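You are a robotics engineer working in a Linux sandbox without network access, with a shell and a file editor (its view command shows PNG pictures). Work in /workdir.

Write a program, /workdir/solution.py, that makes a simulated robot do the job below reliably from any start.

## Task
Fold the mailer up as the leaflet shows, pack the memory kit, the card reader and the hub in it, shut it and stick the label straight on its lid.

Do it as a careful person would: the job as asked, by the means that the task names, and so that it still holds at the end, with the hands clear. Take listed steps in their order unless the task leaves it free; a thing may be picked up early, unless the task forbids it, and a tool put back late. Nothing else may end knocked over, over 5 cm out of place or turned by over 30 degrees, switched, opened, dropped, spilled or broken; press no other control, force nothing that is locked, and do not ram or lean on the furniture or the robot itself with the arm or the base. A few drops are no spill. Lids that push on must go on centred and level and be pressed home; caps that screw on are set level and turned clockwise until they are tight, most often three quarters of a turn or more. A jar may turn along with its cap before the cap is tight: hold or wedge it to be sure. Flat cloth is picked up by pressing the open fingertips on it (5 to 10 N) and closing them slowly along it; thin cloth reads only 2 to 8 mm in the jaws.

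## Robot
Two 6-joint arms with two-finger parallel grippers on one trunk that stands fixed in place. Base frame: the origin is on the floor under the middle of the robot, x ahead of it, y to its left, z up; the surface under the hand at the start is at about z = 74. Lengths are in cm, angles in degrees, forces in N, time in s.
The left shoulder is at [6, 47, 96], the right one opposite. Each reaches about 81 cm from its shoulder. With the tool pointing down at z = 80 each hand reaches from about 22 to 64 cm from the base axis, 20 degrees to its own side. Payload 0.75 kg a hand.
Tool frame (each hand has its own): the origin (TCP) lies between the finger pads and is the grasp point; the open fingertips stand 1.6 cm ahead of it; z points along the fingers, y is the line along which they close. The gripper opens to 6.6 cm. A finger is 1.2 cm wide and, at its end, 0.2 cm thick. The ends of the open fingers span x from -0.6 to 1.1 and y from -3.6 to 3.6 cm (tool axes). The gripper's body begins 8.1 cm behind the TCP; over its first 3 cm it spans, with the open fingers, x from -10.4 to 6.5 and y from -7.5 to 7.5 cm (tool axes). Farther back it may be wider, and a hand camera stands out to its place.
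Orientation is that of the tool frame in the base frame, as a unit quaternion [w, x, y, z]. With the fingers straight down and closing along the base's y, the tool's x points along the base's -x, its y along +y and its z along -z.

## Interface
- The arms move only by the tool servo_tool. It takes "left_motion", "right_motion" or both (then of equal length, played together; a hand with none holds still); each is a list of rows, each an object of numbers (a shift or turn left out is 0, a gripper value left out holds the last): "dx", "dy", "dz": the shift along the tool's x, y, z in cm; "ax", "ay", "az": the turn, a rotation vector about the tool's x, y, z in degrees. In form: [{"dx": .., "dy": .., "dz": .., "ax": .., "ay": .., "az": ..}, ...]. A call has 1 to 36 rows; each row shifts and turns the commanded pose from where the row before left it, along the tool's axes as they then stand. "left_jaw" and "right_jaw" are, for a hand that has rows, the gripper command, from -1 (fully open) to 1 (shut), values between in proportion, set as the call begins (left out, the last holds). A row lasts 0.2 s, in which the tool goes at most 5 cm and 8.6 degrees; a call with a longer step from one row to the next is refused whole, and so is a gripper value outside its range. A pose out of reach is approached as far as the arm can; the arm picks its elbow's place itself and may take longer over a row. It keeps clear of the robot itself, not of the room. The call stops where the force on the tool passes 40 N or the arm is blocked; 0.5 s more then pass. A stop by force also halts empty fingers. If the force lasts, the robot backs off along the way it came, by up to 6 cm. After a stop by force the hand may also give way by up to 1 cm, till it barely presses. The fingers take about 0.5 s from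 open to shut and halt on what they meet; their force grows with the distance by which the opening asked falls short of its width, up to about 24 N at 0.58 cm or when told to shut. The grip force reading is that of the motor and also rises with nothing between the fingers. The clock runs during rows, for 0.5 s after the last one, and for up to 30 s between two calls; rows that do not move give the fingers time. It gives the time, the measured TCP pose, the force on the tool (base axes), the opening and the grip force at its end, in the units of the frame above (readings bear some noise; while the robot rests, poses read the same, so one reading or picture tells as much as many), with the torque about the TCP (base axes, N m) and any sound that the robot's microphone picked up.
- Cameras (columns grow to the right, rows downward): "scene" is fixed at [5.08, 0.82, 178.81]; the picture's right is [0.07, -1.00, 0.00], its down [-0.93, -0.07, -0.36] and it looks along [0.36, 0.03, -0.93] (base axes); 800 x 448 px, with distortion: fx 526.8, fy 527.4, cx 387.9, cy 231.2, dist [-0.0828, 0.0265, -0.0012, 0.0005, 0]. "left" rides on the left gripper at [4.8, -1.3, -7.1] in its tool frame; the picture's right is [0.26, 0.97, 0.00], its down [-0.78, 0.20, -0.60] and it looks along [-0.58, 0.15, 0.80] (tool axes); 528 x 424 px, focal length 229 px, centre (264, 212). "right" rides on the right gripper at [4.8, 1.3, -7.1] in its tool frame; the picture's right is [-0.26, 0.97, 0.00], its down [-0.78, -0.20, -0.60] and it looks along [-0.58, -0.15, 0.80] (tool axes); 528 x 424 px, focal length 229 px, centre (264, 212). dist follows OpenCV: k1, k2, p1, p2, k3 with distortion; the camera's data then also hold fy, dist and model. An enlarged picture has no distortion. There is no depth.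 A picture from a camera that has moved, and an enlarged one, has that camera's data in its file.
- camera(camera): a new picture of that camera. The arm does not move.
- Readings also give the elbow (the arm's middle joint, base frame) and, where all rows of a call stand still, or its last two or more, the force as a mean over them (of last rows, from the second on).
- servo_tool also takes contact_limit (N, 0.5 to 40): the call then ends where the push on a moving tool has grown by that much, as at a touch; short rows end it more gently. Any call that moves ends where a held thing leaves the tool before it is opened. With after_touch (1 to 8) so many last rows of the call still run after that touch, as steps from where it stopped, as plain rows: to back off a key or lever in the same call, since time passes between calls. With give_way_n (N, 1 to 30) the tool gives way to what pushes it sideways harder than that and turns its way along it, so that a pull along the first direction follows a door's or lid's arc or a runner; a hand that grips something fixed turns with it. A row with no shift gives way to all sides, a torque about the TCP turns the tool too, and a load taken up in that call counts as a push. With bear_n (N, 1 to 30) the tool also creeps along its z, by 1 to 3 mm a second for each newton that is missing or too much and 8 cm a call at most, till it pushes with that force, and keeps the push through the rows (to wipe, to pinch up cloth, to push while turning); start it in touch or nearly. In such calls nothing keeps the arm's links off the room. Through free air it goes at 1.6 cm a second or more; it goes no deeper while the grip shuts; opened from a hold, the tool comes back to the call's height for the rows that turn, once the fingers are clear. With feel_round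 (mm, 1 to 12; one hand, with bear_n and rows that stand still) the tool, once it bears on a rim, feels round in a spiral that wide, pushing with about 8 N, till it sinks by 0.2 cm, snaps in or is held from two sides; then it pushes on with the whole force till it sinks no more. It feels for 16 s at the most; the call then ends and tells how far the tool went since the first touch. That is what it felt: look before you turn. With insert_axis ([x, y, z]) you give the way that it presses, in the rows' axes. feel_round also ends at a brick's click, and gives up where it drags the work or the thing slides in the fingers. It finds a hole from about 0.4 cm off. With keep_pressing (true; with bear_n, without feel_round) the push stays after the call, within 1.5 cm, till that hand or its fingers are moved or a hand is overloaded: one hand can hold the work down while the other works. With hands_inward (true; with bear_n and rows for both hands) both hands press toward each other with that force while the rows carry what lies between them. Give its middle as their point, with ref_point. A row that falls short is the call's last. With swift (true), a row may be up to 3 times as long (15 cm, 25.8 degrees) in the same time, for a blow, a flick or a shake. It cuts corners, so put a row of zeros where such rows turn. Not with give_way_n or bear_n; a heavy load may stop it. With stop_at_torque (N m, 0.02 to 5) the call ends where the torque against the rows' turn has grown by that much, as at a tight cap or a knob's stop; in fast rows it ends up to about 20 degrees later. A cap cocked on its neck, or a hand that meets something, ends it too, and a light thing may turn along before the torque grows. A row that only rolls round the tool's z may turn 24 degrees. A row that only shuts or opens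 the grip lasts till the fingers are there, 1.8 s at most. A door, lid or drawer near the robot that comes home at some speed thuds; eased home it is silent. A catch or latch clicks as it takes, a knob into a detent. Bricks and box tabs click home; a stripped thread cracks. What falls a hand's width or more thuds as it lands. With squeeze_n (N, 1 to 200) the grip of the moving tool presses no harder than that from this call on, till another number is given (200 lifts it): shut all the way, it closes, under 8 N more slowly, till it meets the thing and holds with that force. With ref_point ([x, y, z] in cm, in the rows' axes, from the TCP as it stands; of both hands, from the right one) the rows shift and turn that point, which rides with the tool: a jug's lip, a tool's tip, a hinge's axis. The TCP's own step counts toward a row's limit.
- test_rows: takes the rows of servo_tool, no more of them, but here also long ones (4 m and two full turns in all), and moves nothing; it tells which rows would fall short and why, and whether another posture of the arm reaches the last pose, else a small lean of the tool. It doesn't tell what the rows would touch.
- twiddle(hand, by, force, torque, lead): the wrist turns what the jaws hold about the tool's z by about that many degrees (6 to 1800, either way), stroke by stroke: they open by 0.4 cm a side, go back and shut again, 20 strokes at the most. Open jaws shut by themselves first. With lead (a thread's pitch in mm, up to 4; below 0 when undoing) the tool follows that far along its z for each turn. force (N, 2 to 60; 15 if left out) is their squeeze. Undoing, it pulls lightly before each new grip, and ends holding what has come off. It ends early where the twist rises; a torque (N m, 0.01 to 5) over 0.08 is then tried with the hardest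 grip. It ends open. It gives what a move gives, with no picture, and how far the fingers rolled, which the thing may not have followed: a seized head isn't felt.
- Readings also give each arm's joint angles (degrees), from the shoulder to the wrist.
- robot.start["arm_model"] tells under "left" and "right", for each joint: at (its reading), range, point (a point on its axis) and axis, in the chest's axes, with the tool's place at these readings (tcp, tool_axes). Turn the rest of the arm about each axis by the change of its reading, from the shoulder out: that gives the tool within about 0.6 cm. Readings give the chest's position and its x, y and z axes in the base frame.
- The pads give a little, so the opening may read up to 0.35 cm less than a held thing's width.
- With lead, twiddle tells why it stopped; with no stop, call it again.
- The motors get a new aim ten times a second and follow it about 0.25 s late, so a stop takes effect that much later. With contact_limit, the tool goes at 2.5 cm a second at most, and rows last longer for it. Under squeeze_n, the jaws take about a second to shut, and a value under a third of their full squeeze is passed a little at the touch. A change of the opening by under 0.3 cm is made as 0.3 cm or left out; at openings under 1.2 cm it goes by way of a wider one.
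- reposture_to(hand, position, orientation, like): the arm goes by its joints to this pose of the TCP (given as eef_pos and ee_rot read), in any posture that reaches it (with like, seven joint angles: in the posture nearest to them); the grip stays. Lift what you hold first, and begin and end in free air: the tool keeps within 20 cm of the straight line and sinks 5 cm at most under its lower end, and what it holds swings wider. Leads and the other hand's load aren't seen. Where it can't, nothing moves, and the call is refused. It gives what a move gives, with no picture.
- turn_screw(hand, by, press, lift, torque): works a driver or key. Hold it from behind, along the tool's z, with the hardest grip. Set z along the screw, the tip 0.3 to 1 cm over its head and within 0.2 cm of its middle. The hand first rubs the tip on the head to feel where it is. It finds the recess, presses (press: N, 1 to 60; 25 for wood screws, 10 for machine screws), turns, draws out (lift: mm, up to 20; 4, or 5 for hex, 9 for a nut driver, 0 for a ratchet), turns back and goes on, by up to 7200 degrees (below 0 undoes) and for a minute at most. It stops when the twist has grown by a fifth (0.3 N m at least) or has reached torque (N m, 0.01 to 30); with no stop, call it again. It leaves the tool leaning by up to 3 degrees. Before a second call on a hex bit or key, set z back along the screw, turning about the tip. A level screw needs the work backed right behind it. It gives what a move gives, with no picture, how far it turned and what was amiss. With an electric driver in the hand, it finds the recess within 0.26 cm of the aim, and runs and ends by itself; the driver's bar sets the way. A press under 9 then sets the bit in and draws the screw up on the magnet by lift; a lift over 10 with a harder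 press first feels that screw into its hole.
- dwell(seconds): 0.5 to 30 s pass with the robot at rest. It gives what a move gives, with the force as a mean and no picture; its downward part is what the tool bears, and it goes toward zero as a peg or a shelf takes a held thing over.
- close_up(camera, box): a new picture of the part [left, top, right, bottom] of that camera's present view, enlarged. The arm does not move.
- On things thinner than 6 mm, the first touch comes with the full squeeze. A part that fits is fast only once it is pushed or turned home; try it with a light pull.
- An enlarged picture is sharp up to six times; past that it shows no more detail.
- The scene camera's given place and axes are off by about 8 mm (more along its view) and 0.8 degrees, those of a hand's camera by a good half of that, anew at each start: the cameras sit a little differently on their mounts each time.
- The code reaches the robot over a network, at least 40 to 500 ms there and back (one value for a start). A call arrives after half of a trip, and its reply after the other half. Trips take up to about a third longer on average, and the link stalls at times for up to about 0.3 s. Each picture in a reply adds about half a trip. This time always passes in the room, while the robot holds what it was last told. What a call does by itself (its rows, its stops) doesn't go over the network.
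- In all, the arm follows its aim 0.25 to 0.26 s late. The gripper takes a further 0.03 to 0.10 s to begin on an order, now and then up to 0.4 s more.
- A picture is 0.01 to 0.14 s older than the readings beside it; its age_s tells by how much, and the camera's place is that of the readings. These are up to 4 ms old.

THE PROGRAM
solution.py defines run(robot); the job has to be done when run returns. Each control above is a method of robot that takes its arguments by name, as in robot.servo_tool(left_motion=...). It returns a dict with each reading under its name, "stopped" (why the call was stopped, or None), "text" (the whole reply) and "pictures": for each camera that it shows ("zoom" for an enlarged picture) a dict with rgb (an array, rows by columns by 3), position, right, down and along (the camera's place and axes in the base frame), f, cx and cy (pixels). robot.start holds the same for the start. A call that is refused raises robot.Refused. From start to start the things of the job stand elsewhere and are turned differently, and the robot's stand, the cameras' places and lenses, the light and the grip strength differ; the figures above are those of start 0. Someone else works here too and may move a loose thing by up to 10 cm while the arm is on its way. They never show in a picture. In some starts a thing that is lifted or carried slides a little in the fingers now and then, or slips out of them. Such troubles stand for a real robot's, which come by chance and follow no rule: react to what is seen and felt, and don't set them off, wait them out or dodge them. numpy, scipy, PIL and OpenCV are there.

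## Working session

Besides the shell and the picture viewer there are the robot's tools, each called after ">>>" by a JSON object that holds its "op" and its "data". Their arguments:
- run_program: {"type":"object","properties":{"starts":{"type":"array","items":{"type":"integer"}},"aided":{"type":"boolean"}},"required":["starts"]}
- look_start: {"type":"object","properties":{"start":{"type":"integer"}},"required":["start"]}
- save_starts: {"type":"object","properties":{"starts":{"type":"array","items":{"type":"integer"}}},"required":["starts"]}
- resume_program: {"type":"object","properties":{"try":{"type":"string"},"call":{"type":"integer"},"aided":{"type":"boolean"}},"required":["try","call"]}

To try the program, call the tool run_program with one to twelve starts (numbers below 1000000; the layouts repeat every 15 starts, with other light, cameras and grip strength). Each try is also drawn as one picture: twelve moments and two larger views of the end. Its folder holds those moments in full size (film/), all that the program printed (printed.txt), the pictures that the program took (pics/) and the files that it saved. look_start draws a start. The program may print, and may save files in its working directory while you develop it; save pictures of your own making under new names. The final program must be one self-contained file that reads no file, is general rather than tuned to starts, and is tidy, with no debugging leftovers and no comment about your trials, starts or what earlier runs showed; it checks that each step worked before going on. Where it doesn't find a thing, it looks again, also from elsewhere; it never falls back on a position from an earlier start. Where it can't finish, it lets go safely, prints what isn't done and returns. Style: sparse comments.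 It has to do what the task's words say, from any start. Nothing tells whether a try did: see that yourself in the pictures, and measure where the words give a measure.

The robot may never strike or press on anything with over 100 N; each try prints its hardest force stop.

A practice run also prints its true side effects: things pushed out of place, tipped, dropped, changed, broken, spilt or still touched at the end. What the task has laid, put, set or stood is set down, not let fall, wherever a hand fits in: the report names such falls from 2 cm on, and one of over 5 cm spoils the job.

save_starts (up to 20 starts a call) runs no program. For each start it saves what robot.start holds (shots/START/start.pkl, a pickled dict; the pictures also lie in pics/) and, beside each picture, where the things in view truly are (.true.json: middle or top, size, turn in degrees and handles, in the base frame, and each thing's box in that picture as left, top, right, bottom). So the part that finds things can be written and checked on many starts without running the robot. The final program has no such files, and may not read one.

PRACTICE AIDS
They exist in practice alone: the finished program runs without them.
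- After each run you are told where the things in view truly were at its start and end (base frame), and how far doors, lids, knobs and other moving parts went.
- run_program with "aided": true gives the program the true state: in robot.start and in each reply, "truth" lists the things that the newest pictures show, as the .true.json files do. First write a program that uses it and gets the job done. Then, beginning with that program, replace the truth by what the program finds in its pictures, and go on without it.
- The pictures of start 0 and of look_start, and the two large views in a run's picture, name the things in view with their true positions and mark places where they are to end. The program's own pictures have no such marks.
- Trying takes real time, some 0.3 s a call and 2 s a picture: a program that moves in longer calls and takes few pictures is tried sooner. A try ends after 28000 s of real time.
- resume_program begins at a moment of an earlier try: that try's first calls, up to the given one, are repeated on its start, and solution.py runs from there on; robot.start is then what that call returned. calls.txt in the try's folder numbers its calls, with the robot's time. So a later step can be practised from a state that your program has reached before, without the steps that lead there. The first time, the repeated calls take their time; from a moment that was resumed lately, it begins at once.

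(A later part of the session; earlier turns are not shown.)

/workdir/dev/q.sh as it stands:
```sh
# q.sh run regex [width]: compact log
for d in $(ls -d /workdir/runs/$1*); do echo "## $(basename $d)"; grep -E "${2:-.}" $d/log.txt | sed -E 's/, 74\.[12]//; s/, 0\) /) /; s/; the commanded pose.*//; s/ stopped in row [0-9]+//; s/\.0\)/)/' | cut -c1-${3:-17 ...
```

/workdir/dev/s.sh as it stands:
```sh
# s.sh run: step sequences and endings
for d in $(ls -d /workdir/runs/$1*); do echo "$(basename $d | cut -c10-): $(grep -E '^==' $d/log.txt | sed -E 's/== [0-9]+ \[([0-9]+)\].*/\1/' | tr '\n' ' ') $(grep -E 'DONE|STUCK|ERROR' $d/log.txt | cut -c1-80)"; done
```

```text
truly, at the start (base frame, cm): mailer middle [32.5, 14.2, 74.1], turned -88.0 degrees; memory kit middle [53.7, 45.1, 75.2], turned -117.0 degrees; mailer inside top [32.9, 14.2, 74.3], turned -88.0 degrees; card reader middle [47.0, 48.5, 75.2], turned -117.0 degrees; hub middle [40.2, 52.0, 75.2], turned -117.0 degrees; label middle [34.1, -28.1, 81.5], turned -103.0 degrees; mailer right front ear middle [24.5, 2.5, 74.1], turned to -0.0 degrees (shut 90.0, open 0.0); mailer right outer wall middle [33.0, 1.6, 74.1], turned to -0.0 degrees (shut 90.0, open 0.0); mailer right wall top middle [33.2, -2.0, 74.1], turned to 0.0 degrees (shut 90.0, open 0.0); mailer right inner wall middle [33.3, -5.5, 74.1], turned to 0.0 degrees (shut 90.0, open 0.0); mailer front wall middle [23.9, 13.8, 74.1], turned to 0.0 degrees (shut 90.0, open 0.0); mailer right back ear middle [41.5, 3.2, 74.1], turned to 0.0 degrees (shut 90.0, open 0.0); mailer back wall middle [41.2, 14.5, 74.1], turned to -0.0 degrees (shut 90.0, open 0.0); mailer right lid wing middle [50.1, 4.3, 74.1], turned to 0.0 degrees (shut 90.0, open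 0.0); mailer left front ear middle [23.6, 25.2, 74.1], turned to -0.0 degrees (shut 90.0, open 0.0); mailer lid middle [49.7, 14.9, 74.1], turned to -0.0 degrees (shut 90.0, open 0.0)
truly, at the end (base frame, cm): mailer middle [33.3, 9.0, 74.1], turned -83.0 degrees; label middle [34.1, 8.4, 80.6], turned -83.0 degrees; mailer right wall top middle [34.4, 0.0, 80.6], turned to 94.5 degrees (shut 90.0, open 0.0); mailer left wall top middle [32.1, 17.9, 80.6], turned to 93.6 degrees (shut 90.0, open 0.0); mailer right outer wall middle [34.4, -0.3, 77.4], turned to 89.6 degrees (shut 90.0, open 0.0); mailer left outer wall middle [32.1, 18.3, 77.4], turned to 89.6 degrees (shut 90.0, open 0.0); mailer right lid wing middle [34.4, 0.8, 78.0], turned to 89.1 degrees (shut 90.0, open 0.0); mailer left lid wing middle [32.4, 17.2, 78.0], turned to 89.9 degrees (shut 90.0, open 0.0); mailer left inner wall middle [32.2, 17.6, 77.4], turned to 85.8 degrees (shut 90.0, open 0.0); mailer right inner wall middle [34.3, 0.4, 77.4], turned to 84.8 degrees (shut 90.0, open 0.0); mailer lid middle [33.3, 9.0, 80.4], turned to 91.5 degrees (shut 90.0, open 0.0); mailer front wall middle [27.9, 8.3, 77.4], turned to 89.4 degrees (shut 90.0, open 0.0); mailer tuck flap middle [28.2, 8.4, 77.3], turned to 88.1 degrees (shut 90.0, open 0.0); mailer back wall middle [38.6, 9.7, 77.4], turned to 91.0 degrees (shut 90.0, open 0.0); label feeder middle [38.3, -29.0, 77.7], turned -103.0 degrees; order tray middle [47.0, 48.5, 74.4], turned -117.0 degrees
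truly, parts that move: mailer right front ear turns from 90 (shut) to 0 (open) degrees: -0 at the start, -23.1 to 171.8 on the way, 89.5 at the end; mailer right outer wall turns from 90 (shut) to 0 (open) degrees: -0 at the start, -1.3 to 90.4 on the way, 89.6 at the end; mailer right wall top turns from 90 (shut) to 0 (open) degrees: 0 at the start, 0 to 98 on the way, 94.5 at the end; mailer right inner wall turns from 90 (shut) to 0 (open) degrees: 0 at the start, 0 to 109.7 on the way, 84.8 at the end; mailer front wall turns from 90 (shut) to 0 (open) degrees: 0 at the start, 0 to 144.8 on the way, 89.4 at the end; mailer right back ear turns from 90 (shut) to 0 (open) degrees: 0 at the start, -53.7 to 162.1 on the way, 89.5 at the end; mailer back wall turns from 90 (shut) to 0 (open) degrees: -0 at the start, -0 to 110.7 on the way, 91 at the end; mailer right lid wing turns from 90 (shut) to 0 (open) degrees: 0 at the start, 0 to 172 on the way, 89.1 at the end

start 127: the program ran to its end; ended at 1440 s after 859 calls; force stops 0; side effects: none; picture: runs/093_start127/film.png
truly, at the start (base frame, cm): mailer middle [36.1, 14.9, 74.1], turned -90.0 degrees; memory kit middle [53.7, 51.6, 75.2], turned 0.0 degrees; mailer inside top [36.5, 14.9, 74.3], turned -90.0 degrees; card reader middle [53.7, 44.0, 75.2], turned 0.0 degrees; hub middle [53.7, 36.4, 75.2], turned 0.0 degrees; label middle [38.8, -26.5, 81.5], turned -66.0 degrees; mailer right front ear middle [27.6, 3.5, 74.1], turned to -0.0 degrees (shut 90.0, open 0.0); mailer right outer wall middle [36.1, 2.3, 74.1], turned to -0.0 degrees (shut 90.0, open 0.0); mailer right wall top middle [36.1, -1.3, 74.1], turned to 0.0 degrees (shut 90.0, open 0.0); mailer right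 inner wall middle [36.1, -4.8, 74.1], turned to 0.0 degrees (shut 90.0, open 0.0); mailer front wall middle [27.4, 14.9, 74.1], turned to 0.0 degrees (shut 90.0, open 0.0); mailer right back ear middle [44.6, 3.5, 74.1], turned to 0.0 degrees (shut 90.0, open 0.0); mailer back wall middle [44.7, 14.9, 74.1], turned to -0.0 degrees (shut 90.0, open 0.0); mailer left wall top middle [36.1, 31.1, 74.1], turned to 0.0 degrees (shut 90.0, open 0.0); mailer left inner wall middle [36.1, 34.6, 74.1], turned to 0.0 degrees (shut 90.0, open 0.0); mailer left outer wall middle [36.1, 27.5, 74.1], turned to -0.0 degrees (shut 90.0, open 0.0)
truly, at the end (base frame, cm): mailer middle [31.5, 9.3, 74.1], turned -82.0 degrees; label middle [31.8, 8.8, 80.6], turned -82.0 degrees; mailer right wall top middle [32.7, 0.4, 80.6], turned to 94.7 degrees (shut 90.0, open 0.0); mailer left wall top middle [30.3, 18.3, 80.6], turned to 91.1 degrees (shut 90.0, open 0.0); mailer right outer wall middle [32.8, 0.1, 77.4], turned to 89.6 degrees (shut 90.0, open 0.0); mailer right lid wing middle [32.8, 1.2, 78.0], turned to 89.1 degrees (shut 90.0, open 0.0); mailer left outer wall middle [30.3, 18.6, 77.4], turned to 89.6 degrees (shut 90.0, open 0.0); mailer right inner wall middle [32.7, 0.8, 77.4], turned to 84.7 degrees (shut 90.0, open 0.0); mailer left lid wing middle [30.6, 17.5, 78.0], turned to 89.1 degrees (shut 90.0, open 0.0); mailer left inner wall middle [30.4, 17.9, 77.4], turned to 88.2 degrees (shut 90.0, open 0.0); mailer lid middle [31.6, 9.3, 80.4], turned to 91.5 degrees (shut 90.0, open 0.0); mailer front wall middle [26.1, 8.6, 77.4], turned to 89.4 degrees (shut 90.0, open 0.0); mailer back wall middle [36.8, 10.0, 77.4], turned to 91.0 degrees (shut 90.0, open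 0.0); label feeder middle [42.7, -24.7, 77.7], turned -66.0 degrees; order tray middle [53.7, 44.0, 74.4], turned 0.0 degrees
truly, parts that move: mailer right front ear turns from 90 (shut) to 0 (open) degrees: -0 at the start, -40 to 169.7 on the way, 89.5 at the end; mailer right outer wall turns from 90 (shut) to 0 (open) degrees: -0 at the start, -0.1 to 90.4 on the way, 89.6 at the end; mailer right wall top turns from 90 (shut) to 0 (open) degrees: 0 at the start, 0 to 98.2 on the way, 94.7 at the end; mailer right inner wall turns from 90 (shut) to 0 (open) degrees: 0 at the start, 0 to 102.6 on the way, 84.7 at the end; mailer front wall turns from 90 (shut) to 0 (open) degrees: 0 at the start, 0 to 150.5 on the way, 89.4 at the end; mailer right back ear turns from 90 (shut) to 0 (open) degrees: 0 at the start, -40.5 to 164.9 on the way, 90 at the end; mailer back wall turns from 90 (shut) to 0 (open) degrees: -0 at the start, -0 to 109.2 on the way, 91 at the end; mailer left wall top turns from 90 (shut) to 0 (open) degrees: 0 at the start, 0 to 94.9 on the way, 91.1 at the end

start 128: the program ran to its end; ended at 1369 s after 881 calls; force stops 1, the hardest at 40 N; side effects: none; picture: runs/093_start128/film.png
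truly, at the start (base frame, cm): mailer middle [37.3, -8.7, 74.1], turned -109.0 degrees; memory kit middle [52.2, 21.3, 75.2], turned 172.0 degrees; mailer inside top [37.7, -8.9, 74.3], turned -109.0 degrees; card reader middle [53.2, 28.8, 75.2], turned 172.0 degrees; hub middle [54.2, 36.3, 75.2], turned 172.0 degrees; label middle [42.3, -41.3, 81.5], turned -69.0 degrees; mailer front wall middle [29.1, -6.0, 74.1], turned to 0.0 degrees (shut 90.0, open 0.0); mailer right outer wall middle [33.3, -20.7, 74.1], turned to -0.0 degrees (shut 90.0, open 0.0); mailer right front ear middle [25.6, -16.8, 74.1], turned to -0.0 degrees (shut 90.0, open 0.0); mailer back wall middle [45.5, -11.5, 74.1], turned to -0.0 degrees (shut 90.0, open 0.0); mailer right wall top middle [32.1, -24.1, 74.1], turned to 0.0 degrees (shut 90.0, open 0.0); mailer right back ear middle [41.7, -22.2, 74.1], turned to 0.0 degrees (shut 90.0, open 0.0); mailer right inner wall middle [31.0, -27.4, 74.1], turned to 0.0 degrees (shut 90.0, open 0.0); mailer left front ear middle [32.8, 4.8, 74.1], turned to -0.0 degrees (shut 90.0, open 0.0); mailer left outer wall middle [41.3, 3.2, 74.1], turned to -0.0 degrees (shut 90.0, open 0.0); mailer left back ear middle [49.0, -0.6, 74.1], turned to 0.0 degrees (shut 90.0, open 0.0)
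truly, at the end (base frame, cm): mailer middle [32.4, 1.3, 74.1], turned -85.0 degrees; label middle [32.6, 0.5, 80.6], turned -84.0 degrees; mailer right wall top middle [33.2, -7.7, 80.6], turned to 94.4 degrees (shut 90.0, open 0.0); mailer left wall top middle [31.7, 10.3, 80.6], turned to 93.3 degrees (shut 90.0, open 0.0); mailer right outer wall middle [33.2, -8.0, 77.4], turned to 89.6 degrees (shut 90.0, open 0.0); mailer left outer wall middle [31.6, 10.6, 77.4], turned to 89.6 degrees (shut 90.0, open 0.0); mailer right lid wing middle [33.2, -6.9, 78.0], turned to 88.5 degrees (shut 90.0, open 0.0); mailer left lid wing middle [31.9, 9.5, 78.0], turned to 89.1 degrees (shut 90.0, open 0.0); mailer right inner wall middle [33.1, -7.3, 77.4], turned to 85.5 degrees (shut 90.0, open 0.0); mailer left inner wall middle [31.7, 9.9, 77.4], turned to 86.0 degrees (shut 90.0, open 0.0); mailer lid middle [32.5, 1.3, 80.4], turned to 91.5 degrees (shut 90.0, open 0.0); mailer front wall middle [27.0, 0.8, 77.4], turned to 89.4 degrees (shut 90.0, open 0.0); mailer tuck flap middle [27.3, 0.9, 77.3], turned to 88.1 degrees (shut 90.0, open 0.0); mailer back wall middle [37.7, 1.7, 77.4], turned to 91.0 degrees (shut 90.0, open 0.0); label feeder middle [46.3, -39.8, 77.7], turned -69.0 degrees; order tray middle [53.2, 28.8, 74.4], turned 172.0 degrees
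truly, parts that move: mailer front wall turns from 90 (shut) to 0 (open) degrees: 0 at the start, 0 to 144 on the way, 89.4 at the end; mailer right outer wall turns from 90 (shut) to 0 (open) degrees: -0 at the start, -0 to 90.4 on the way, 89.6 at the end; mailer right front ear turns from 90 (shut) to 0 (open) degrees: -0 at the start, -20.7 to 166.5 on the way, 89.5 at the end; mailer back wall turns from 90 (shut) to 0 (open) degrees: -0 at the start, -0 to 115.1 on the way, 91 at the end; mailer right wall top turns from 90 (shut) to 0 (open) degrees: 0 at the start, -0.5 to 98.4 on the way, 94.4 at the end; mailer right back ear turns from 90 (shut) to 0 (open) degrees: 0 at the start, -78.8 to 160 on the way, 89.6 at the end; mailer right inner wall turns from 90 (shut) to 0 (open) degrees: 0 at the start, -0.2 to 115.2 on the way, 85.5 at the end; mailer left front ear turns from 90 (shut) to 0 (open) degrees: -0 at the start, -20.7 to 172 on the way, 89.5 at the end

start 129: the program ran to its end; ended at 1571 s after 904 calls; force stops 8, the hardest at 46 N; side effects: none; picture: runs/093_start129/film.png
truly, at the start (base frame, cm): mailer middle [37.5, 1.9, 74.1], turned -61.0 degrees; memory kit middle [53.1, 40.0, 75.2], turned -151.0 degrees; mailer inside top [37.9, 2.1, 74.3], turned -61.0 degrees; card reader middle [49.4, 46.7, 75.2], turned -151.0 degrees; hub middle [45.7, 53.3, 75.2], turned -151.0 degrees; label middle [40.6, -34.0, 81.5], turned -92.0 degrees; mailer front wall middle [30.0, -2.3, 74.1], turned to 0.0 degrees (shut 90.0, open 0.0); mailer left front ear middle [24.6, 7.8, 74.1], turned to -0.0 degrees (shut 90.0, open 0.0); mailer left outer wall middle [31.5, 12.9, 74.1], turned to -0.0 degrees (shut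 90.0, open 0.0); mailer right front ear middle [35.6, -12.2, 74.1], turned to -0.0 degrees (shut 90.0, open 0.0); mailer left wall top middle [29.7, 16.1, 74.1], turned to 0.0 degrees (shut 90.0, open 0.0); mailer back wall middle [45.1, 6.1, 74.1], turned to -0.0 degrees (shut 90.0, open 0.0); mailer right outer wall middle [43.6, -9.1, 74.1], turned to -0.0 degrees (shut 90.0, open 0.0); mailer left inner wall middle [28.0, 19.2, 74.1], turned to 0.0 degrees (shut 90.0, open 0.0); mailer left back ear middle [39.5, 16.0, 74.1], turned to 0.0 degrees (shut 90.0, open 0.0); mailer right wall top middle [45.4, -12.3, 74.1], turned to 0.0 degrees (shut 90.0, open 0.0)
truly, at the end (base frame, cm): mailer middle [44.6, 22.1, 74.1], turned -62.0 degrees; memory kit middle [44.9, 20.6, 75.1], turned 118.0 degrees; card reader middle [45.6, 19.3, 76.7], turned 118.0 degrees; hub middle [45.8, 19.9, 78.3], turned 118.0 degrees; label middle [40.6, -34.0, 81.5], turned -92.0 degrees; mailer left lid wing middle [41.1, 29.5, 83.9], turned to 90.1 degrees (shut 90.0, open 0.0); mailer left wall top middle [40.3, 30.0, 80.6], turned to 93.4 degrees (shut 90.0, open 0.0); mailer left outer wall middle [40.1, 30.3, 77.4], turned to 89.6 degrees (shut 90.0, open 0.0); mailer left inner wall middle [40.5, 29.7, 77.4], turned to 86.0 degrees (shut 90.0, open 0.0); mailer right lid wing middle [48.9, 15.0, 83.9], turned to 88.4 degrees (shut 90.0, open 0.0); mailer tuck flap middle [41.9, 20.6, 89.3], turned to 63.8 degrees (shut 90.0, open 0.0); mailer lid middle [46.8, 23.3, 85.1], turned to 30.3 degrees (shut 90.0, open 0.0); mailer right wall top middle [48.8, 14.1, 80.6], turned to 92.2 degrees (shut 90.0, open 0.0); mailer right front ear middle [46.2, 12.7, 77.3], turned to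 89.5 degrees (shut 90.0, open 0.0); mailer right outer wall middle [49.0, 13.8, 77.4], turned to 89.6 degrees (shut 90.0, open 0.0); mailer right inner wall middle [48.7, 14.4, 77.4], turned to 87.2 degrees (shut 90.0, open 0.0)
truly, parts that move: mailer front wall turns from 90 (shut) to 0 (open) degrees: 0 at the start, 0 to 145.5 on the way, 89.6 at the end; mailer left front ear turns from 90 (shut) to 0 (open) degrees: -0 at the start, -25 to 166.4 on the way, 89.5 at the end; mailer left outer wall turns from 90 (shut) to 0 (open) degrees: -0 at the start, -0 to 90.5 on the way, 89.6 at the end; mailer right front ear turns from 90 (shut) to 0 (open) degrees: -0 at the start, -25 to 172 on the way, 89.5 at the end; mailer left wall top turns from 90 (shut) to 0 (open) degrees: 0 at the start, -1 to 94.9 on the way, 93.4 at the end; mailer back wall turns from 90 (shut) to 0 (open) degrees: -0 at the start, -0 to 108 on the way, 91.1 at the end; mailer right outer wall turns from 90 (shut) to 0 (open) degrees: -0 at the start, -0.2 to 90.4 on the way, 89.6 at the end; mailer left inner wall turns from 90 (shut) to 0 (open) degrees: 0 at the start, -0.1 to 117.7 on the way, 86 at the end

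start 132: the program ran to its end; ended at 1490 s after 773 calls; force stops 0; side effects: none; picture: runs/093_start132/film.png
truly, at the start (base frame, cm): mailer middle [38.7, 5.8, 74.1], turned -56.0 degrees; memory kit middle [45.8, 43.3, 75.2], turned -101.0 degrees; mailer inside top [39.1, 6.0, 74.3], turned -56.0 degrees; card reader middle [38.3, 44.7, 75.2], turned -101.0 degrees; hub middle [30.9, 46.2, 75.2], turned -101.0 degrees; label middle [45.8, -33.6, 81.5], turned -78.0 degrees; mailer front wall middle [31.6, 0.9, 74.1], turned to 0.0 degrees (shut 90.0, open 0.0); mailer left front ear middle [25.3, 10.4, 74.1], turned to -0.0 degrees (shut 90.0, open 0.0); mailer left outer wall middle [31.6, 16.2, 74.1], turned to -0.0 degrees (shut 90.0, open 0.0); mailer right front ear middle [38.1, -8.4, 74.1], turned to -0.0 degrees (shut 90.0, open 0.0); mailer left wall top middle [29.6, 19.2, 74.1], turned to 0.0 degrees (shut 90.0, open 0.0); mailer right outer wall middle [45.8, -4.6, 74.1], turned to -0.0 degrees (shut 90.0, open 0.0); order tray middle [38.3, 44.7, 74.4], turned -101.0 degrees; mailer back wall middle [45.9, 10.7, 74.1], turned to -0.0 degrees (shut 90.0, open 0.0); mailer left inner wall middle [27.6, 22.1, 74.1], turned to 0.0 degrees (shut 90.0, open 0.0); mailer left back ear middle [39.3, 20.0, 74.1], turned to 0.0 degrees (shut 90.0, open 0.0)
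truly, at the end (base frame, cm): mailer middle [34.8, 10.1, 74.1], turned -90.0 degrees; label middle [35.0, 9.2, 80.6], turned -90.0 degrees; mailer right wall top middle [34.9, 1.1, 80.6], turned to 94.7 degrees (shut 90.0, open 0.0); mailer left wall top middle [34.7, 19.1, 80.6], turned to 93.4 degrees (shut 90.0, open 0.0); mailer right outer wall middle [34.9, 0.8, 77.4], turned to 89.6 degrees (shut 90.0, open 0.0); mailer left outer wall middle [34.7, 19.5, 77.4], turned to 89.6 degrees (shut 90.0, open 0.0); mailer right lid wing middle [35.0, 1.9, 78.0], turned to 88.4 degrees (shut 90.0, open 0.0); mailer left lid wing middle [34.9, 18.2, 78.0], turned to 92.0 degrees (shut 90.0, open 0.0); mailer right inner wall middle [34.9, 1.5, 77.4], turned to 85.3 degrees (shut 90.0, open 0.0); mailer left inner wall middle [34.7, 18.8, 77.4], turned to 85.9 degrees (shut 90.0, open 0.0); mailer lid middle [34.8, 10.1, 80.4], turned to 91.5 degrees (shut 90.0, open 0.0); mailer front wall middle [29.4, 10.1, 77.4], turned to 89.4 degrees (shut 90.0, open 0.0); mailer tuck flap middle [29.7, 10.1, 77.3], turned to 88.1 degrees (shut 90.0, open 0.0); mailer back wall middle [40.1, 10.2, 77.4], turned to 91.0 degrees (shut 90.0, open 0.0); order tray middle [38.3, 44.7, 74.4], turned -101.0 degrees; label feeder middle [50.0, -32.7, 77.7], turned -78.0 degrees
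truly, parts that move: mailer front wall turns from 90 (shut) to 0 (open) degrees: 0 at the start, 0 to 142.2 on the way, 89.4 at the end; mailer left front ear turns from 90 (shut) to 0 (open) degrees: -0 at the start, -14.9 to 169.5 on the way, 89.5 at the end; mailer left outer wall turns from 90 (shut) to 0 (open) degrees: -0 at the start, -1.4 to 90.5 on the way, 89.6 at the end; mailer right front ear turns from 90 (shut) to 0 (open) degrees: -0 at the start, -14.9 to 169.6 on the way, 89.5 at the end; mailer left wall top turns from 90 (shut) to 0 (open) degrees: 0 at the start, -0.5 to 97.9 on the way, 93.4 at the end; mailer right outer wall turns from 90 (shut) to 0 (open) degrees: -0 at the start, -0 to 90.4 on the way, 89.6 at the end; mailer back wall turns from 90 (shut) to 0 (open) degrees: -0 at the start, -0 to 114.1 on the way, 91 at the end; mailer left inner wall turns from 90 (shut) to 0 (open) degrees: 0 at the start, -0.2 to 106.7 on the way, 85.9 at the end

start 134: the program ran to its end; ended at 1621 s after 819 calls; force stops 0; side effects: none; picture: runs/093_start134/film.png
truly, at the start (base frame, cm): mailer middle [33.7, -0.5, 74.1], turned -118.0 degrees; memory kit middle [39.8, 47.2, 75.2], turned 44.0 degrees; mailer inside top [34.1, -0.7, 74.3], turned -118.0 degrees; card reader middle [45.1, 41.7, 75.2], turned 44.0 degrees; hub middle [50.3, 36.2, 75.2], turned 44.0 degrees; label middle [43.1, -30.4, 81.5], turned -96.0 degrees; mailer front wall middle [26.1, 3.5, 74.1], turned to 0.0 degrees (shut 90.0, open 0.0); mailer right front ear middle [20.9, -6.7, 74.1], turned to -0.0 degrees (shut 90.0, open 0.0); mailer right outer wall middle [27.9, -11.7, 74.1], turned to -0.0 degrees (shut 90.0, open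 0.0); mailer back wall middle [41.4, -4.5, 74.1], turned to -0.0 degrees (shut 90.0, open 0.0); mailer right wall top middle [26.2, -14.9, 74.1], turned to 0.0 degrees (shut 90.0, open 0.0); order tray middle [45.1, 41.7, 74.4], turned 44.0 degrees; mailer right back ear middle [36.0, -14.5, 74.1], turned to 0.0 degrees (shut 90.0, open 0.0); mailer left front ear middle [31.4, 13.5, 74.1], turned to -0.0 degrees (shut 90.0, open 0.0); mailer left outer wall middle [39.5, 10.7, 74.1], turned to -0.0 degrees (shut 90.0, open 0.0); mailer right inner wall middle [24.6, -18.0, 74.1], turned to 0.0 degrees (shut 90.0, open 0.0)
truly, at the end (base frame, cm): mailer middle [33.0, 6.0, 74.1], turned -85.0 degrees; label middle [33.3, 5.5, 80.6], turned -84.0 degrees; mailer right wall top middle [33.8, -3.0, 80.7], turned to 87.9 degrees (shut 90.0, open 0.0); mailer left wall top middle [32.2, 14.9, 80.6], turned to 93.4 degrees (shut 90.0, open 0.0); mailer right outer wall middle [33.9, -3.4, 77.4], turned to 89.6 degrees (shut 90.0, open 0.0); mailer left outer wall middle [32.2, 15.3, 77.4], turned to 89.6 degrees (shut 90.0, open 0.0); mailer right lid wing middle [33.9, -2.3, 78.0], turned to 88.4 degrees (shut 90.0, open 0.0); mailer left lid wing middle [32.4, 14.2, 78.0], turned to 89.1 degrees (shut 90.0, open 0.0); mailer right inner wall middle [33.8, -2.7, 77.5], turned to 92.0 degrees (shut 90.0, open 0.0); mailer left inner wall middle [32.2, 14.6, 77.4], turned to 85.9 degrees (shut 90.0, open 0.0); mailer lid middle [33.1, 6.0, 80.4], turned to 91.5 degrees (shut 90.0, open 0.0); mailer front wall middle [27.6, 5.5, 77.4], turned to 89.4 degrees (shut 90.0, open 0.0); mailer back wall middle [38.3, 6.5, 77.4], turned to 91.0 degrees (shut 90.0, open 0.0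); label feeder middle [47.3, -30.8, 77.7], turned -96.0 degrees; order tray middle [45.1, 41.7, 74.4], turned 44.0 degrees
truly, parts that move: mailer front wall turns from 90 (shut) to 0 (open) degrees: 0 at the start, 0 to 156.7 on the way, 89.4 at the end; mailer right front ear turns from 90 (shut) to 0 (open) degrees: -0 at the start, -57 to 166.5 on the way, 89.5 at the end; mailer right outer wall turns from 90 (shut) to 0 (open) degrees: -0 at the start, -0 to 90.4 on the way, 89.6 at the end; mailer back wall turns from 90 (shut) to 0 (open) degrees: -0 at the start, -0 to 107.4 on the way, 91 at the end; mailer right wall top turns from 90 (shut) to 0 (open) degrees: 0 at the start, -0.2 to 98.4 on the way, 87.9 at the end; mailer right back ear turns from 90 (shut) to 0 (open) degrees: 0 at the start, -50.2 to 161.1 on the way, 89.5 at the end; mailer left front ear turns from 90 (shut) to 0 (open) degrees: -0 at the start, -57 to 168 on the way, 89.5 at the end; mailer left outer wall turns from 90 (shut) to 0 (open) degrees: -0 at the start, -0 to 90.4 on the way, 89.6 at the end
```

```bash
cd /workdir/dev; sh s.sh 093; sh q.sh 093_start122 '.' 210 | tail -32
```

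```text
120: 0 0 1 1 2 3 4 5 6 7 7 7 8 8 8 9 10 11 12 13 14 15 15 16  DONE t1502
121: 0 0 1 1 2 3 4 5 6 7 7 7 8 8 8 9 10 11 12 13 13 14 15 15 15 16  DONE t1287
122: 0 0 1 1 2 2 3 4 5 6 7 6 7 7 7 7 7 7 7 7  STUCK locking the left side wall did not work
123: 0 0 1 1 2 3 4 5 6 7 7 7 8 8 8 9 10 11 12 13 14 15 15 16  DONE t1332
124: 0 0 1 1 2 3 4 5 6 7 7 7 8 8 8 9 10 11 12 13 14 15 15 15 16  DONE t1347
125: 0 0 1 1 2 3 4 5 6 7 6 7 7 8 8 8 8 9 10 11 12 13 14 15 15 15 16  DONE t1406
126: 0 0 1 1 2 2 3 4 5 6 7 7 7 8 8 8 9 10 11 12 13 14 15 15 15 16  DONE t1355
127: 0 0 1 1 2 3 4 5 6 7 7 7 8 8 8 9 10 11 12 13 14 15 15 15 15 16  DONE t1440
128: 0 0 1 1 2 3 4 5 6 7 7 7 8 8 8 9 10 11 12 13 14 15 15 15 15 15 15 15 16  DONE t1369
129: 0 0 1 1 2 3 4 5 6 7 7 7 8 8 8 9 10 11 12 13 14 15 10 15 15 15 15 15 15 15  STUCK shutting the lid did not work
132: 0 0 1 1 2 3 4 5 6 7 7 7 8 8 8 9 10 11 12 13 14 15 15 16  DONE t1490
134: 0 0 1 1 2 3 4 5 6 7 7 7 8 8 8 9 10 11 12 13 14 15 15 15 16  DONE t1621
   grip roll_side 0.88 [ 0.2 -0.1 -0.1]
   seat left other width 0.00 lag [-0.47 -0.52  0.  ]
  roll_side t843 (37.7, -1.1, -94) d(0.2 0.0 -0.6) front=(85) back=(85) earFR=86 outerL=51 topL=35 innerL=70 earFL=92 earBL=90(95)
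== 15 [7] locking the left side wall call 456 t843
   grip roll_side 0.87 [ 0.1 -0.1 -0.1]
   seat left other width 0.00 lag [-0.41 -0.38  0.03]
  roll_side t933 (37.6, -0.9, -95) d(0.3 0.1 0.2) front=(84) back=(86) earFR=82 outerL=52 topL=35 innerL=72 earFL=92 earBL=90
== 16 [7] locking the left side wall call 507 t933
  !! 526 roll_side (left hand): the held thing left the tool
   grip roll_side 0.87 [-0.  -0.1  0.1]
   seat left other width 0.00 lag [-0.2  -0.57  0.02]
  roll_side t1026 (37.3, -0.7, -96) d(0.2 0.0 0.1) front=(84) back=(86) outerL=52 topL=35(41) innerL=73(68) earFL=92 earBL=90
== 17 [7] locking the left side wall call 559 t1026
  !! 577 roll_side (left hand): the held thing left the tool
   grip roll_side 0.88 [ 0.  -0.1  0.2]
   seat left other width 0.00 lag [-0.1  -0.29 -0.  ]
  roll_side t1118 (37.5, -0.5, -96) d(0.2 -0.0 -0.7) front=84 back=(85) outerL=52 topL=35(40) innerL=73(68) earFL=92 earBL=90
== 18 [7] locking the left side wall call 608 t1118
   grip roll_side 0.87 [ 0.  -0.2 -0.2]
   seat left other width 0.00 lag [-0.16 -0.18  0.03]
  roll_side t1206 (37.5, -0.3, -97) d(0.2 -0.0 -0.1) front=(84) back=(85) outerL=52 topL=35(40) innerL=73(69) earFL=92 earBL=90
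== 19 [7] locking the left side wall call 659 t1206
  !! 670 raise_tent (right hand): the force on the tool passed its limit at 40 N 
   grip roll_side 0.00 [-0.   0.7  1. ]
   seat left other width 0.00 lag [ 0.15  0.11 -0.03]
  roll_side t1294 (37.8, -5.2, -95) d(0.2 0.0 -0.0) front=85 back=(85) earFR=88 outerL=21 topL=66(47) innerL=25(44) earFL=92 earBL=90
== 20 [7] locking the left side wall call 707 t1294
   move x=37.5 y=-4.6 yaw=-92.5 > x=37.0 y=-4.0 yaw=-90.0
   grip carry 0.25 [0.  0.1 0. ]
  position t1317 (36.8, -4.1, -90) d(0.2 -0.0 -0.5) front=(85) topL=66(47) innerL=25(44)
  side_wall t1354 (37.4, -5.0, -91) d(0.2 -0.1 -0.4) outerL=(16) topL=(10) innerL=15(57)
STUCK locking the left side wall did not work
```

```bash
cd /workdir/dev; sh q.sh 093_start129 '.' 230 | tail -60
```

```text
   seat right other width 6.59 lag [ 0.07 -0.1  -0.01]
  !! 554 fold_flap (left hand): the held thing left the tool
   grip fold_flap 0.32 [-0.   0.9  1.6]
  fold_flap t916 (33.0, 3.3, -93) d(-0.3 0.5 -0.4) lid=(-42) flap=(64) topR=95(85) innerR=85
== 19 [12] packing the memory kit call 574 t916
   move x=34.8 y=7.4 yaw=-91.7 > x=37.0 y=11.0 yaw=-90.0
   grip carry 0.24 [-0.1  0.2 -0. ]
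  position t935 (36.9, 10.1, -90) d(-0.3 0.5 -0.3) topR=95(85)
   fit sight_item memory kit x=52.6 y=40.5 yaw=209.1 z=74.6 68 0.83 true (53.1, 40.0, 75.2, -151.0, 0)
   fit sight_item memory kit x=52.6 y=40.4 yaw=209.1 z=74.7 69 0.84 true (53.1, 40.0, 75.2, -151.0, 0)
   fit in_hand memory kit x=36.9 y=10.8 z=82.4 yaw=90.3 pitch=1 56 0.88 true (37.0, 10.2, 83.1, 90.0, 1)
   fit locate memory kit x=36.5 y=9.9 yaw=-90.2 z=74.3 53 0.65 true (36.8, 9.7, 75.1, 91.0, 0)
  pack t976 (36.8, 10.2, -90) d(-0.3 0.4 0.1) lid=(-41) flap=(64) topR=94(85)
== 20 [13] packing the card reader call 613 t976
   fit sight_item card reader x=48.8 y=47.1 yaw=208.8 z=74.4 56 0.80 true (49.4, 46.7, 75.2, -151.0, 0)
   fit sight_item card reader x=48.8 y=47.1 yaw=208.5 z=74.3 56 0.80 true (49.4, 46.7, 75.2, -151.0, 0)
   fit in_hand card reader x=36.9 y=10.9 z=82.7 yaw=90.8 pitch=-0 42 0.71 true (37.0, 10.4, 83.5, 91.0, 1)
   fit locate card reader x=36.4 y=10.3 yaw=-88.2 z=75.9 44 0.63 true (36.6, 10.2, 76.7, 91.0, 0)
  pack t1018 (36.8, 10.2, -89) d(-0.4 0.5 -0.9) topR=94(85)
== 21 [14] packing the hub call 639 t1018
   fit sight_item hub x=45.2 y=53.7 yaw=209.4 z=74.2 50 0.74 true (45.7, 53.3, 75.2, -151.0, 0)
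   fit sight_item hub x=45.1 y=53.6 yaw=209.0 z=74.2 54 0.79 true (45.7, 53.3, 75.2, -151.0, 0)
   fit in_hand hub x=36.9 y=10.2 z=82.4 yaw=90.9 pitch=-2 38 0.62 true (37.0, 10.5, 83.4, 91.0, 1)
   fit locate hub x=36.9 y=10.5 yaw=-90.1 z=77.5 46 0.68 true (37.1, 10.2, 78.3, 91.0, 0)
  pack t1062 (36.8, 10.2, -89) d(-0.4 0.5 -0.9) innerR=85(97)
== 22 [15] shutting the lid call 666 t1062
   seat right other width 6.59 lag [0.05 0.   0.01]
  bring_lid t1100 (35.3, 9.4, -83) d(-0.4 0.5 0.0) lid=(30) innerR=85(96) innerL=86(100) wingL=90(42)
== 23 [10] folding the left wing call 689 t1100
  !! 693 hold (right hand): the force on the tool passed its limit at 46 N 
  !! 694 hold (right hand): the force on the tool passed its limit at 40 N 
  fold_wing t1152 (41.5, 21.2, -62) d(-0.4 0.5 -0.4) lid=18 flap=57 innerL=86(100) wingL=90
== 24 [15] shutting the lid call 711 t1152
   seat right other width 6.59 lag [ 0.05 -0.22  0.08]
  !! 729 tuck_lid (left hand): the force on the tool passed its limit at 46 N 
  tuck_lid t1215 (42.4, 21.6, -63) d(-0.3 0.3 -0.4) lid=30 flap=63 innerL=86(99)
== 25 [15] shutting the lid call 739 t1215
   seat right other width 6.59 lag [ 0.06 -0.08  0.14]
  !! 757 tuck_lid (left hand): the force on the tool passed its limit at 43 N 
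  tuck_lid t1276 (43.5, 22.0, -64) d(-0.3 0.4 0.3) lid=30 flap=63 innerL=86(99)
== 26 [15] shutting the lid call 767 t1276
   seat right other width 6.59 lag [ 0.12 -0.14  0.08]
  !! 785 tuck_lid (left hand): the force on the tool passed its limit at 44 N 
  tuck_lid t1337 (44.4, 22.3, -65) d(-0.3 0.3 0.0) lid=30 flap=63 innerL=86(99)
== 27 [15] shutting the lid call 795 t1337
   seat right other width 6.59 lag [-0.02 -0.24  0.07]
  !! 812 tuck_lid (left hand): the force on the tool passed its limit at 42 N 
  tuck_lid t1393 (45.3, 22.7, -66) d(-0.3 0.3 -0.4) lid=30 flap=63 innerL=86(98)
== 28 [15] shutting the lid call 822 t1393
   seat right other width 6.59 lag [ 0.   -0.26  0.07]
  !! 839 tuck_lid (left hand): the force on the tool passed its limit at 43 N 
  tuck_lid t1452 (45.8, 22.9, -66) d(-0.4 0.4 0.3) lid=30 flap=63 innerL=86(99)
== 29 [15] shutting the lid call 849 t1452
   seat right other width 6.59 lag [ 0.04 -0.24  0.1 ]
  !! 866 tuck_lid (left hand): the force on the tool passed its limit at 44 N 
  tuck_lid t1507 (46.3, 23.2, -62) d(-0.4 0.4 -0.4) lid=30 flap=63 innerL=86(99)
== 30 [15] shutting the lid call 876 t1507
   seat right other width 6.59 lag [-0.03 -0.24  0.05]
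  tuck_lid t1570 (44.6, 22.1, -62) d(-0.4 0.4 0.0) lid=30 flap=64 innerL=86(99)
STUCK shutting the lid did not work
```

```bash
cd /workdir/dev; sh q.sh 093 'bring_lid|tuck_lid|step_aside|fold_flap t|fold_wing t' 175 | sed -E 's/ (top|inner)[LR]=[0-9()]+//g'
```

```text
## 093_start120
  fold_wing t982 (36.2, 0.9, -91) d(0.3 -0.6 -0.3) lid=(-44) wingR=91 earFL=90(79)
  fold_wing t1038 (36.2, 0.9, -91) d(0.4 -0.6 -0.3) lid=(-44) earFL=90(79) wingL=92(87)
  fold_flap t1112 (36.4, 12.2, -90) d(0.4 -0.6 -0.4) lid=(-37) flap=(64) earFL=90(79) earBL=90(81)
  bring_lid t1309 (36.1, 11.7, -86) d(0.5 -0.5 -0.7) lid=(33) wingR=91(117) earFL=90(78)
  tuck_lid t1372 (35.6, 11.9, -86) d(0.5 -0.5 -0.2) lid=(83) flap=(90) wingR=90(117) earFL=90(77)
## 093_start121
  fold_wing t798 (35.0, 5.9, -87) d(-0.0 0.1 0.4) lid=(-40) wingR=89
  fold_wing t843 (35.2, 6.0, -87) d(-0.1 0.1 0.3) lid=(-39) wingL=90
  fold_flap t881 (35.7, 5.5, -89) d(-0.1 0.2 -0.0) lid=(-39) flap=(68)
  bring_lid t1087 (36.6, 10.8, -89) d(-0.1 0.1 0.5) lid=(33) wingR=89(75)
  tuck_lid t1138 (34.8, 10.8, -88) d(-0.0 0.0 0.2) lid=(74) flap=(100) wingR=89(75) wingL=90(105)
  tuck_lid t1186 (34.9, 10.9, -88) d(-0.1 0.1 0.2) lid=(83) flap=(88) wingR=89(76) wingL=90(104)
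## 093_start122
## 093_start123
  fold_wing t875 (34.5, 6.6, -90) d(0.3 0.1 0.4) lid=(-40) wingR=89
  fold_wing t922 (34.5, 6.7, -90) d(0.4 0.1 0.4) lid=(-40) wingL=90(87)
  fold_flap t968 (36.2, 7.4, -94) d(0.3 0.1 0.2) lid=(-39) flap=(64)
  bring_lid t1172 (36.6, 9.8, -88) d(0.2 0.1 0.1) lid=(34)
  tuck_lid t1226 (34.9, 10.2, -86) d(0.4 0.1 0.1) lid=(86) flap=(88)
## 093_start124
  fold_wing t873 (30.9, 7.2, -85) d(0.1 0.2 -0.1) lid=(-40) wingR=90
  fold_wing t921 (31.0, 7.3, -85) d(0.0 0.2 -0.0) lid=(-40) wingL=91(87)
  fold_flap t962 (32.0, 6.2, -86) d(-0.0 0.2 0.4) lid=(-40) flap=(65)
  bring_lid t1142 (31.4, 5.5, -79) d(-0.1 0.2 0.5) lid=(30)
  tuck_lid t1195 (29.5, 5.3, -79) d(-0.0 0.2 0.3) lid=(71) flap=(96)
  tuck_lid t1244 (30.1, 5.5, -81) d(0.1 0.2 0.5) lid=(89) flap=(88)
## 093_start125
  fold_wing t955 (33.0, 8.6, -85) d(-0.5 -0.2 0.1) lid=(-42) wingR=87
  fold_wing t1000 (33.0, 8.5, -85) d(-0.4 -0.2 0.3) lid=(-41) wingL=90(87)
  fold_flap t1038 (34.4, 9.4, -91) d(-0.4 -0.3 -0.4) lid=(-41) flap=(62)
  bring_lid t1210 (36.7, 11.0, -90) d(-0.4 -0.1 -0.2) lid=(31)
  tuck_lid t1261 (34.7, 11.3, -88) d(-0.4 -0.2 -0.2) lid=(69) flap=(103)
  tuck_lid t1307 (35.0, 11.6, -90) d(-0.4 -0.3 -0.1) lid=(87) flap=(88)
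## 093_start126
  fold_wing t901 (34.8, 6.1, -91) d(0.0 0.6 0.9) lid=(-41) wingR=89
  fold_wing t946 (34.9, 6.4, -91) d(0.1 0.6 0.5) lid=(-42) wingL=90(87)
  fold_flap t985 (35.9, 5.7, -94) d(-0.0 0.6 0.4) lid=(-39) flap=(72)
  bring_lid t1159 (35.2, 9.9, -85) d(-0.0 0.6 1.2) lid=(29) wingR=89(72)
  tuck_lid t1210 (33.3, 9.9, -83) d(-0.0 0.5 0.5) lid=(71) flap=(102) wingR=89(74)
  tuck_lid t1256 (32.7, 9.7, -83) d(-0.0 0.5 1.0) lid=(82) flap=(85) wingR=89(76)
## 093_start127
  fold_wing t869 (31.0, 10.4, -94) d(-0.3 0.6 0.8) lid=(-40) wingR=90
  fold_wing t937 (34.8, 6.4, -90) d(-0.3 0.6 0.3) lid=(-40) wingL=90
  fold_flap t981 (35.6, 5.3, -91) d(-0.4 0.6 0.6) lid=(-40) flap=(68)
  bring_lid t1178 (35.5, 9.5, -84) d(-0.3 0.6 -0.1) lid=(21) wingR=89(68)
  tuck_lid t1234 (33.1, 9.8, -83) d(-0.4 0.5 0.1) lid=(62) flap=(105) wingR=88(74)
  tuck_lid t1284 (31.8, 10.0, -83) d(-0.3 0.5 0.5) lid=(63) flap=106(100) wingR=89(73)
  tuck_lid t1332 (31.0, 10.1, -82) d(-0.3 0.5 0.2) lid=(86) flap=(88) wingR=89(76)
## 093_start128
  fold_wing t767 (34.6, 6.0, -86) d(-0.0 -0.1 -0.4) lid=(-41) wingR=86
  fold_wing t811 (34.7, 6.0, -86) d(-0.1 -0.0 -0.4) lid=(-41) wingL=89
  fold_flap t850 (35.1, 6.2, -89) d(-0.1 -0.0 -0.1) lid=(-40) flap=(66)
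  bring_lid t1004 (28.4, 5.5, -80) d(-0.1 -0.1 -0.3) lid=(7)
  bring_lid t1043 (24.2, 3.1, -82) d(-0.0 -0.0 0.0) front=(77) lid=7 earFR=90(78)
  bring_lid t1083 (22.9, 2.3, -90) d(0.0 -0.0 -0.2) lid=(26) flap=(42) earFR=90(75)
  tuck_lid t1123 (25.4, 1.9, -93) d(0.0 -0.2 0.1) front=(90) lid=26 flap=61 earFR=90(85)
  !! 730 tuck_lid left hand out of reach, approached as far as the arm can: row 17 (row 17: the arm would meet the robot's body; short by 0.6 cm and 0.0 degrees)
  tuck_lid t1169 (26.6, 2.0, -92) d(-0.0 -0.1 -0.6) lid=(46) flap=60
  !! 760 tuck_lid left hand out of reach, approached as far as the arm can: row 17 (row 17: the arm would meet the robot's body; short by 0.5 cm and 0.0 degrees)
  tuck_lid t1212 (25.4, 2.2, -90) d(-0.0 -0.0 -0.2) lid=(71) flap=(99)
  tuck_lid t1272 (31.7, 2.1, -85) d(-0.0 -0.0 -0.0) lid=(86) flap=(88)
## 093_start129
  fold_wing t832 (32.5, 3.9, -91) d(-0.3 0.5 -0.3) lid=(-43) wingR=89
  fold_wing t877 (32.5, 3.9, -91) d(-0.3 0.4 -0.2) lid=(-41) wingL=90
  fold_flap t916 (33.0, 3.3, -93) d(-0.3 0.5 -0.4) lid=(-42) flap=(64)
  bring_lid t1100 (35.3, 9.4, -83) d(-0.4 0.5 0.0) lid=(30) wingL=90(42)
  fold_wing t1152 (41.5, 21.2, -62) d(-0.4 0.5 -0.4) lid=18 flap=57 wingL=90
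  !! 729 tuck_lid (left hand): the force on the tool passed its limit at 46 N 
  tuck_lid t1215 (42.4, 21.6, -63) d(-0.3 0.3 -0.4) lid=30 flap=63
  !! 757 tuck_lid (left hand): the force on the tool passed its limit at 43 N 
  tuck_lid t1276 (43.5, 22.0, -64) d(-0.3 0.4 0.3) lid=30 flap=63
  !! 785 tuck_lid (left hand): the force on the tool passed its limit at 44 N 
  tuck_lid t1337 (44.4, 22.3, -65) d(-0.3 0.3 0.0) lid=30 flap=63
  !! 812 tuck_lid (left hand): the force on the tool passed its limit at 42 N 
  tuck_lid t1393 (45.3, 22.7, -66) d(-0.3 0.3 -0.4) lid=30 flap=63
  !! 839 tuck_lid (left hand): the force on the tool passed its limit at 43 N 
  tuck_lid t1452 (45.8, 22.9, -66) d(-0.4 0.4 0.3) lid=30 flap=63
  !! 866 tuck_lid (left hand): the force on the tool passed its limit at 44 N 
  tuck_lid t1507 (46.3, 23.2, -62) d(-0.4 0.4 -0.4) lid=30 flap=63
  tuck_lid t1570 (44.6, 22.1, -62) d(-0.4 0.4 0.0) lid=30 flap=64
## 093_start132
  fold_wing t969 (34.5, 5.7, -87) d(0.1 0.4 0.8) lid=(-41) wingR=88
  fold_wing t1023 (34.6, 5.8, -87) d(0.1 0.4 0.7) lid=(-40) wingL=92(89)
  fold_flap t1073 (35.6, 5.2, -88) d(0.1 0.5 0.2) lid=(-40) flap=(66)
  bring_lid t1305 (36.2, 10.4, -90) d(-0.0 0.5 0.2) lid=(31)
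  tuck_lid t1366 (34.3, 10.8, -90) d(0.1 0.4 1.1) lid=(86) flap=(88)
## 093_start134
  fold_wing t1024 (35.2, 6.5, -90) d(-0.8 1.2 1.0) lid=(-42) wingR=86
  fold_wing t1079 (35.2, 6.5, -90) d(-0.8 1.2 1.0) lid=(-40) wingL=91
  fold_flap t1128 (34.9, 7.7, -95) d(-0.9 1.2 0.7) lid=(-40) flap=(65)
  bring_lid t1361 (31.8, 7.2, -68) d(-0.9 1.1 0.2) lid=7
  bring_lid t1410 (31.7, 7.2, -68) d(-0.7 1.2 0.4) lid=(35) wingR=88(75)
  tuck_lid t1472 (31.2, 7.1, -66) d(-0.8 1.1 0.6) lid=(85) flap=(89) wingR=89(76)
```

```bash
cd /workdir/dev; sh q.sh 093_start122 '.' 210 | head -62 | grep -v "fit locate"
```

```text
## 093_start122
calibrate True x=32.6 y=0.2 yaw=-94.7 (32.4, 0.1, -95) [-0.2   0.34 -0.18 -0.32 -0.51 -0.11]
   fit survey order tray x=36.9 y=41.2 yaw=-78.6 z=74.0 464 0.99 true (36.6, 41.2, 74.4, 102.0, 0)
  work t68 (32.4, 0.1, -95) d(0.2 0.1 0.3)
== 1 [0] raising the front wall call 43 t68
   move x=36.3 y=0.1 yaw=-92.3 > x=40.0 y=0.0 yaw=-90.0
  position t90 (39.0, 0.2, -92) d(0.2 -0.0 0.1)
   feel left -0.20
  front_wall t122 (39.3, 0.2, -93) d(0.3 0.1 -0.3) front=6
== 2 [0] raising the front wall call 76 t122
   feel left -0.02
   bear 144 [-4.3 -0.8  3.7] [ 0.2 -0.1  0.5] [-13.   8.  20.]
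  front_wall t169 (39.7, 0.0, -94) d(0.3 -0.0 -0.4) front=85 earFR=-5 earFL=-5
== 3 [1] raising the back wall call 101 t169
   move x=36.0 y=-0.0 yaw=-88.2 > x=32.0 y=0.0 yaw=-82.0
   grip carry 0.24 [ 0.2  0.1 -0. ]
  position t195 (31.7, -0.2, -82) d(0.3 0.1 -0.4) front=(85)
   feel left 0.19
  back_wall t230 (31.8, 0.2, -82) d(0.2 0.0 -0.4) back=-0 lid=(20)
== 4 [1] raising the back wall call 142 t230
   grip raise_lid 0.21 [-0.2  0.1 -0.2]
   bear 162 [-8.2 -2.7  6.7] [ 0.1 -0.8 -0.2] [-2. -4. 24.]
  back_wall t298 (31.7, 0.3, -81) d(0.2 0.1 -0.2) back=(91) lid=(-36) earBR=(-40) earBL=-40
== 5 [2] folding the left front ear in call 185 t298
   move x=34.5 y=0.2 yaw=-85.6 > x=37.0 y=0.0 yaw=-90.0
   grip carry 0.25 [-0.2  0.2 -0.2]
  position t326 (36.6, -0.1, -89) d(0.2 0.0 -0.5) front=(85)
  fold_ear t368 (38.4, -1.0, -100) d(0.2 0.1 0.3) front=85 back=85 lid=-35 earBR=-40 earFL=5
== 6 [2] folding the left front ear in call 218 t368
   move x=38.8 y=-1.0 yaw=-94.9 > x=39.0 y=-1.0 yaw=-90.0
   grip carry 0.25 [ 0.2  0.  -0.1]
  position t398 (38.5, -1.0, -90) d(0.2 0.1 -0.1) front=(85)
  fold_ear t439 (38.5, -1.0, -90) d(0.2 0.1 -0.0) front=70 earFL=92(88)
== 7 [3] folding the left back ear in call 254 t439
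  fold_ear t474 (38.5, -1.0, -90) d(0.2 0.0 -0.1) back=81 earFL=92(80) earBL=90(85)
== 8 [4] folding the right front ear in call 267 t474
  fold_ear t518 (38.6, -0.9, -91) d(0.2 0.0 0.3) front=68 earFR=95(90) earFL=92(80)
== 9 [5] folding the right back ear in call 286 t518
  fold_ear t553 (38.6, -0.9, -91) d(0.2 0.0 0.2) back=69 earBR=89 earFL=92(80)
== 10 [6] squaring the walls call 299 t553
   grip square_walls 0.41 [-0.1 -0.2 -0.3]
   grip square_walls 0.45 [-0.4 -0.1 -0.2]
  square_walls t612 (38.3, -1.0, -93) d(0.2 0.0 0.1) front=85 back=76 earFL=92(80)
== 11 [7] locking the left side wall call 330 t612
   feel left -0.09
  side_wall t657 (38.3, -1.0, -93) d(0.2 0.0 -0.4) innerL=21 earFL=92(80)
== 12 [6] squaring the walls call 353 t657
   grip square_walls 0.41 [-0.  -0.1 -0.2]
   grip square_walls 0.42 [-0.  -0.1 -0.1]
  square_walls t712 (38.1, -1.2, -94) d(0.3 -0.0 -0.0) front=85 back=84 earFL=92(80)
== 13 [7] locking the left side wall call 384 t712
  side_wall t754 (38.2, -1.2, -94) d(0.2 0.1 -0.1) outerL=(34) topL=1(-3) innerL=23(26) earFL=92(80)
== 14 [7] locking the left side wall call 405 t754
   grip roll_side 0.88 [ 0.2 -0.1 -0.1]
   seat left other width 0.00 lag [-0.47 -0.52  0.  ]
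  roll_side t843 (37.7, -1.1, -94) d(0.2 0.0 -0.6) front=(85) back=(85) earFR=86 outerL=51 topL=35 innerL=70 earFL=92 earBL=90(95)
== 15 [7] locking the left side wall call 456 t843
   grip roll_side 0.87 [ 0.1 -0.1 -0.1]
```

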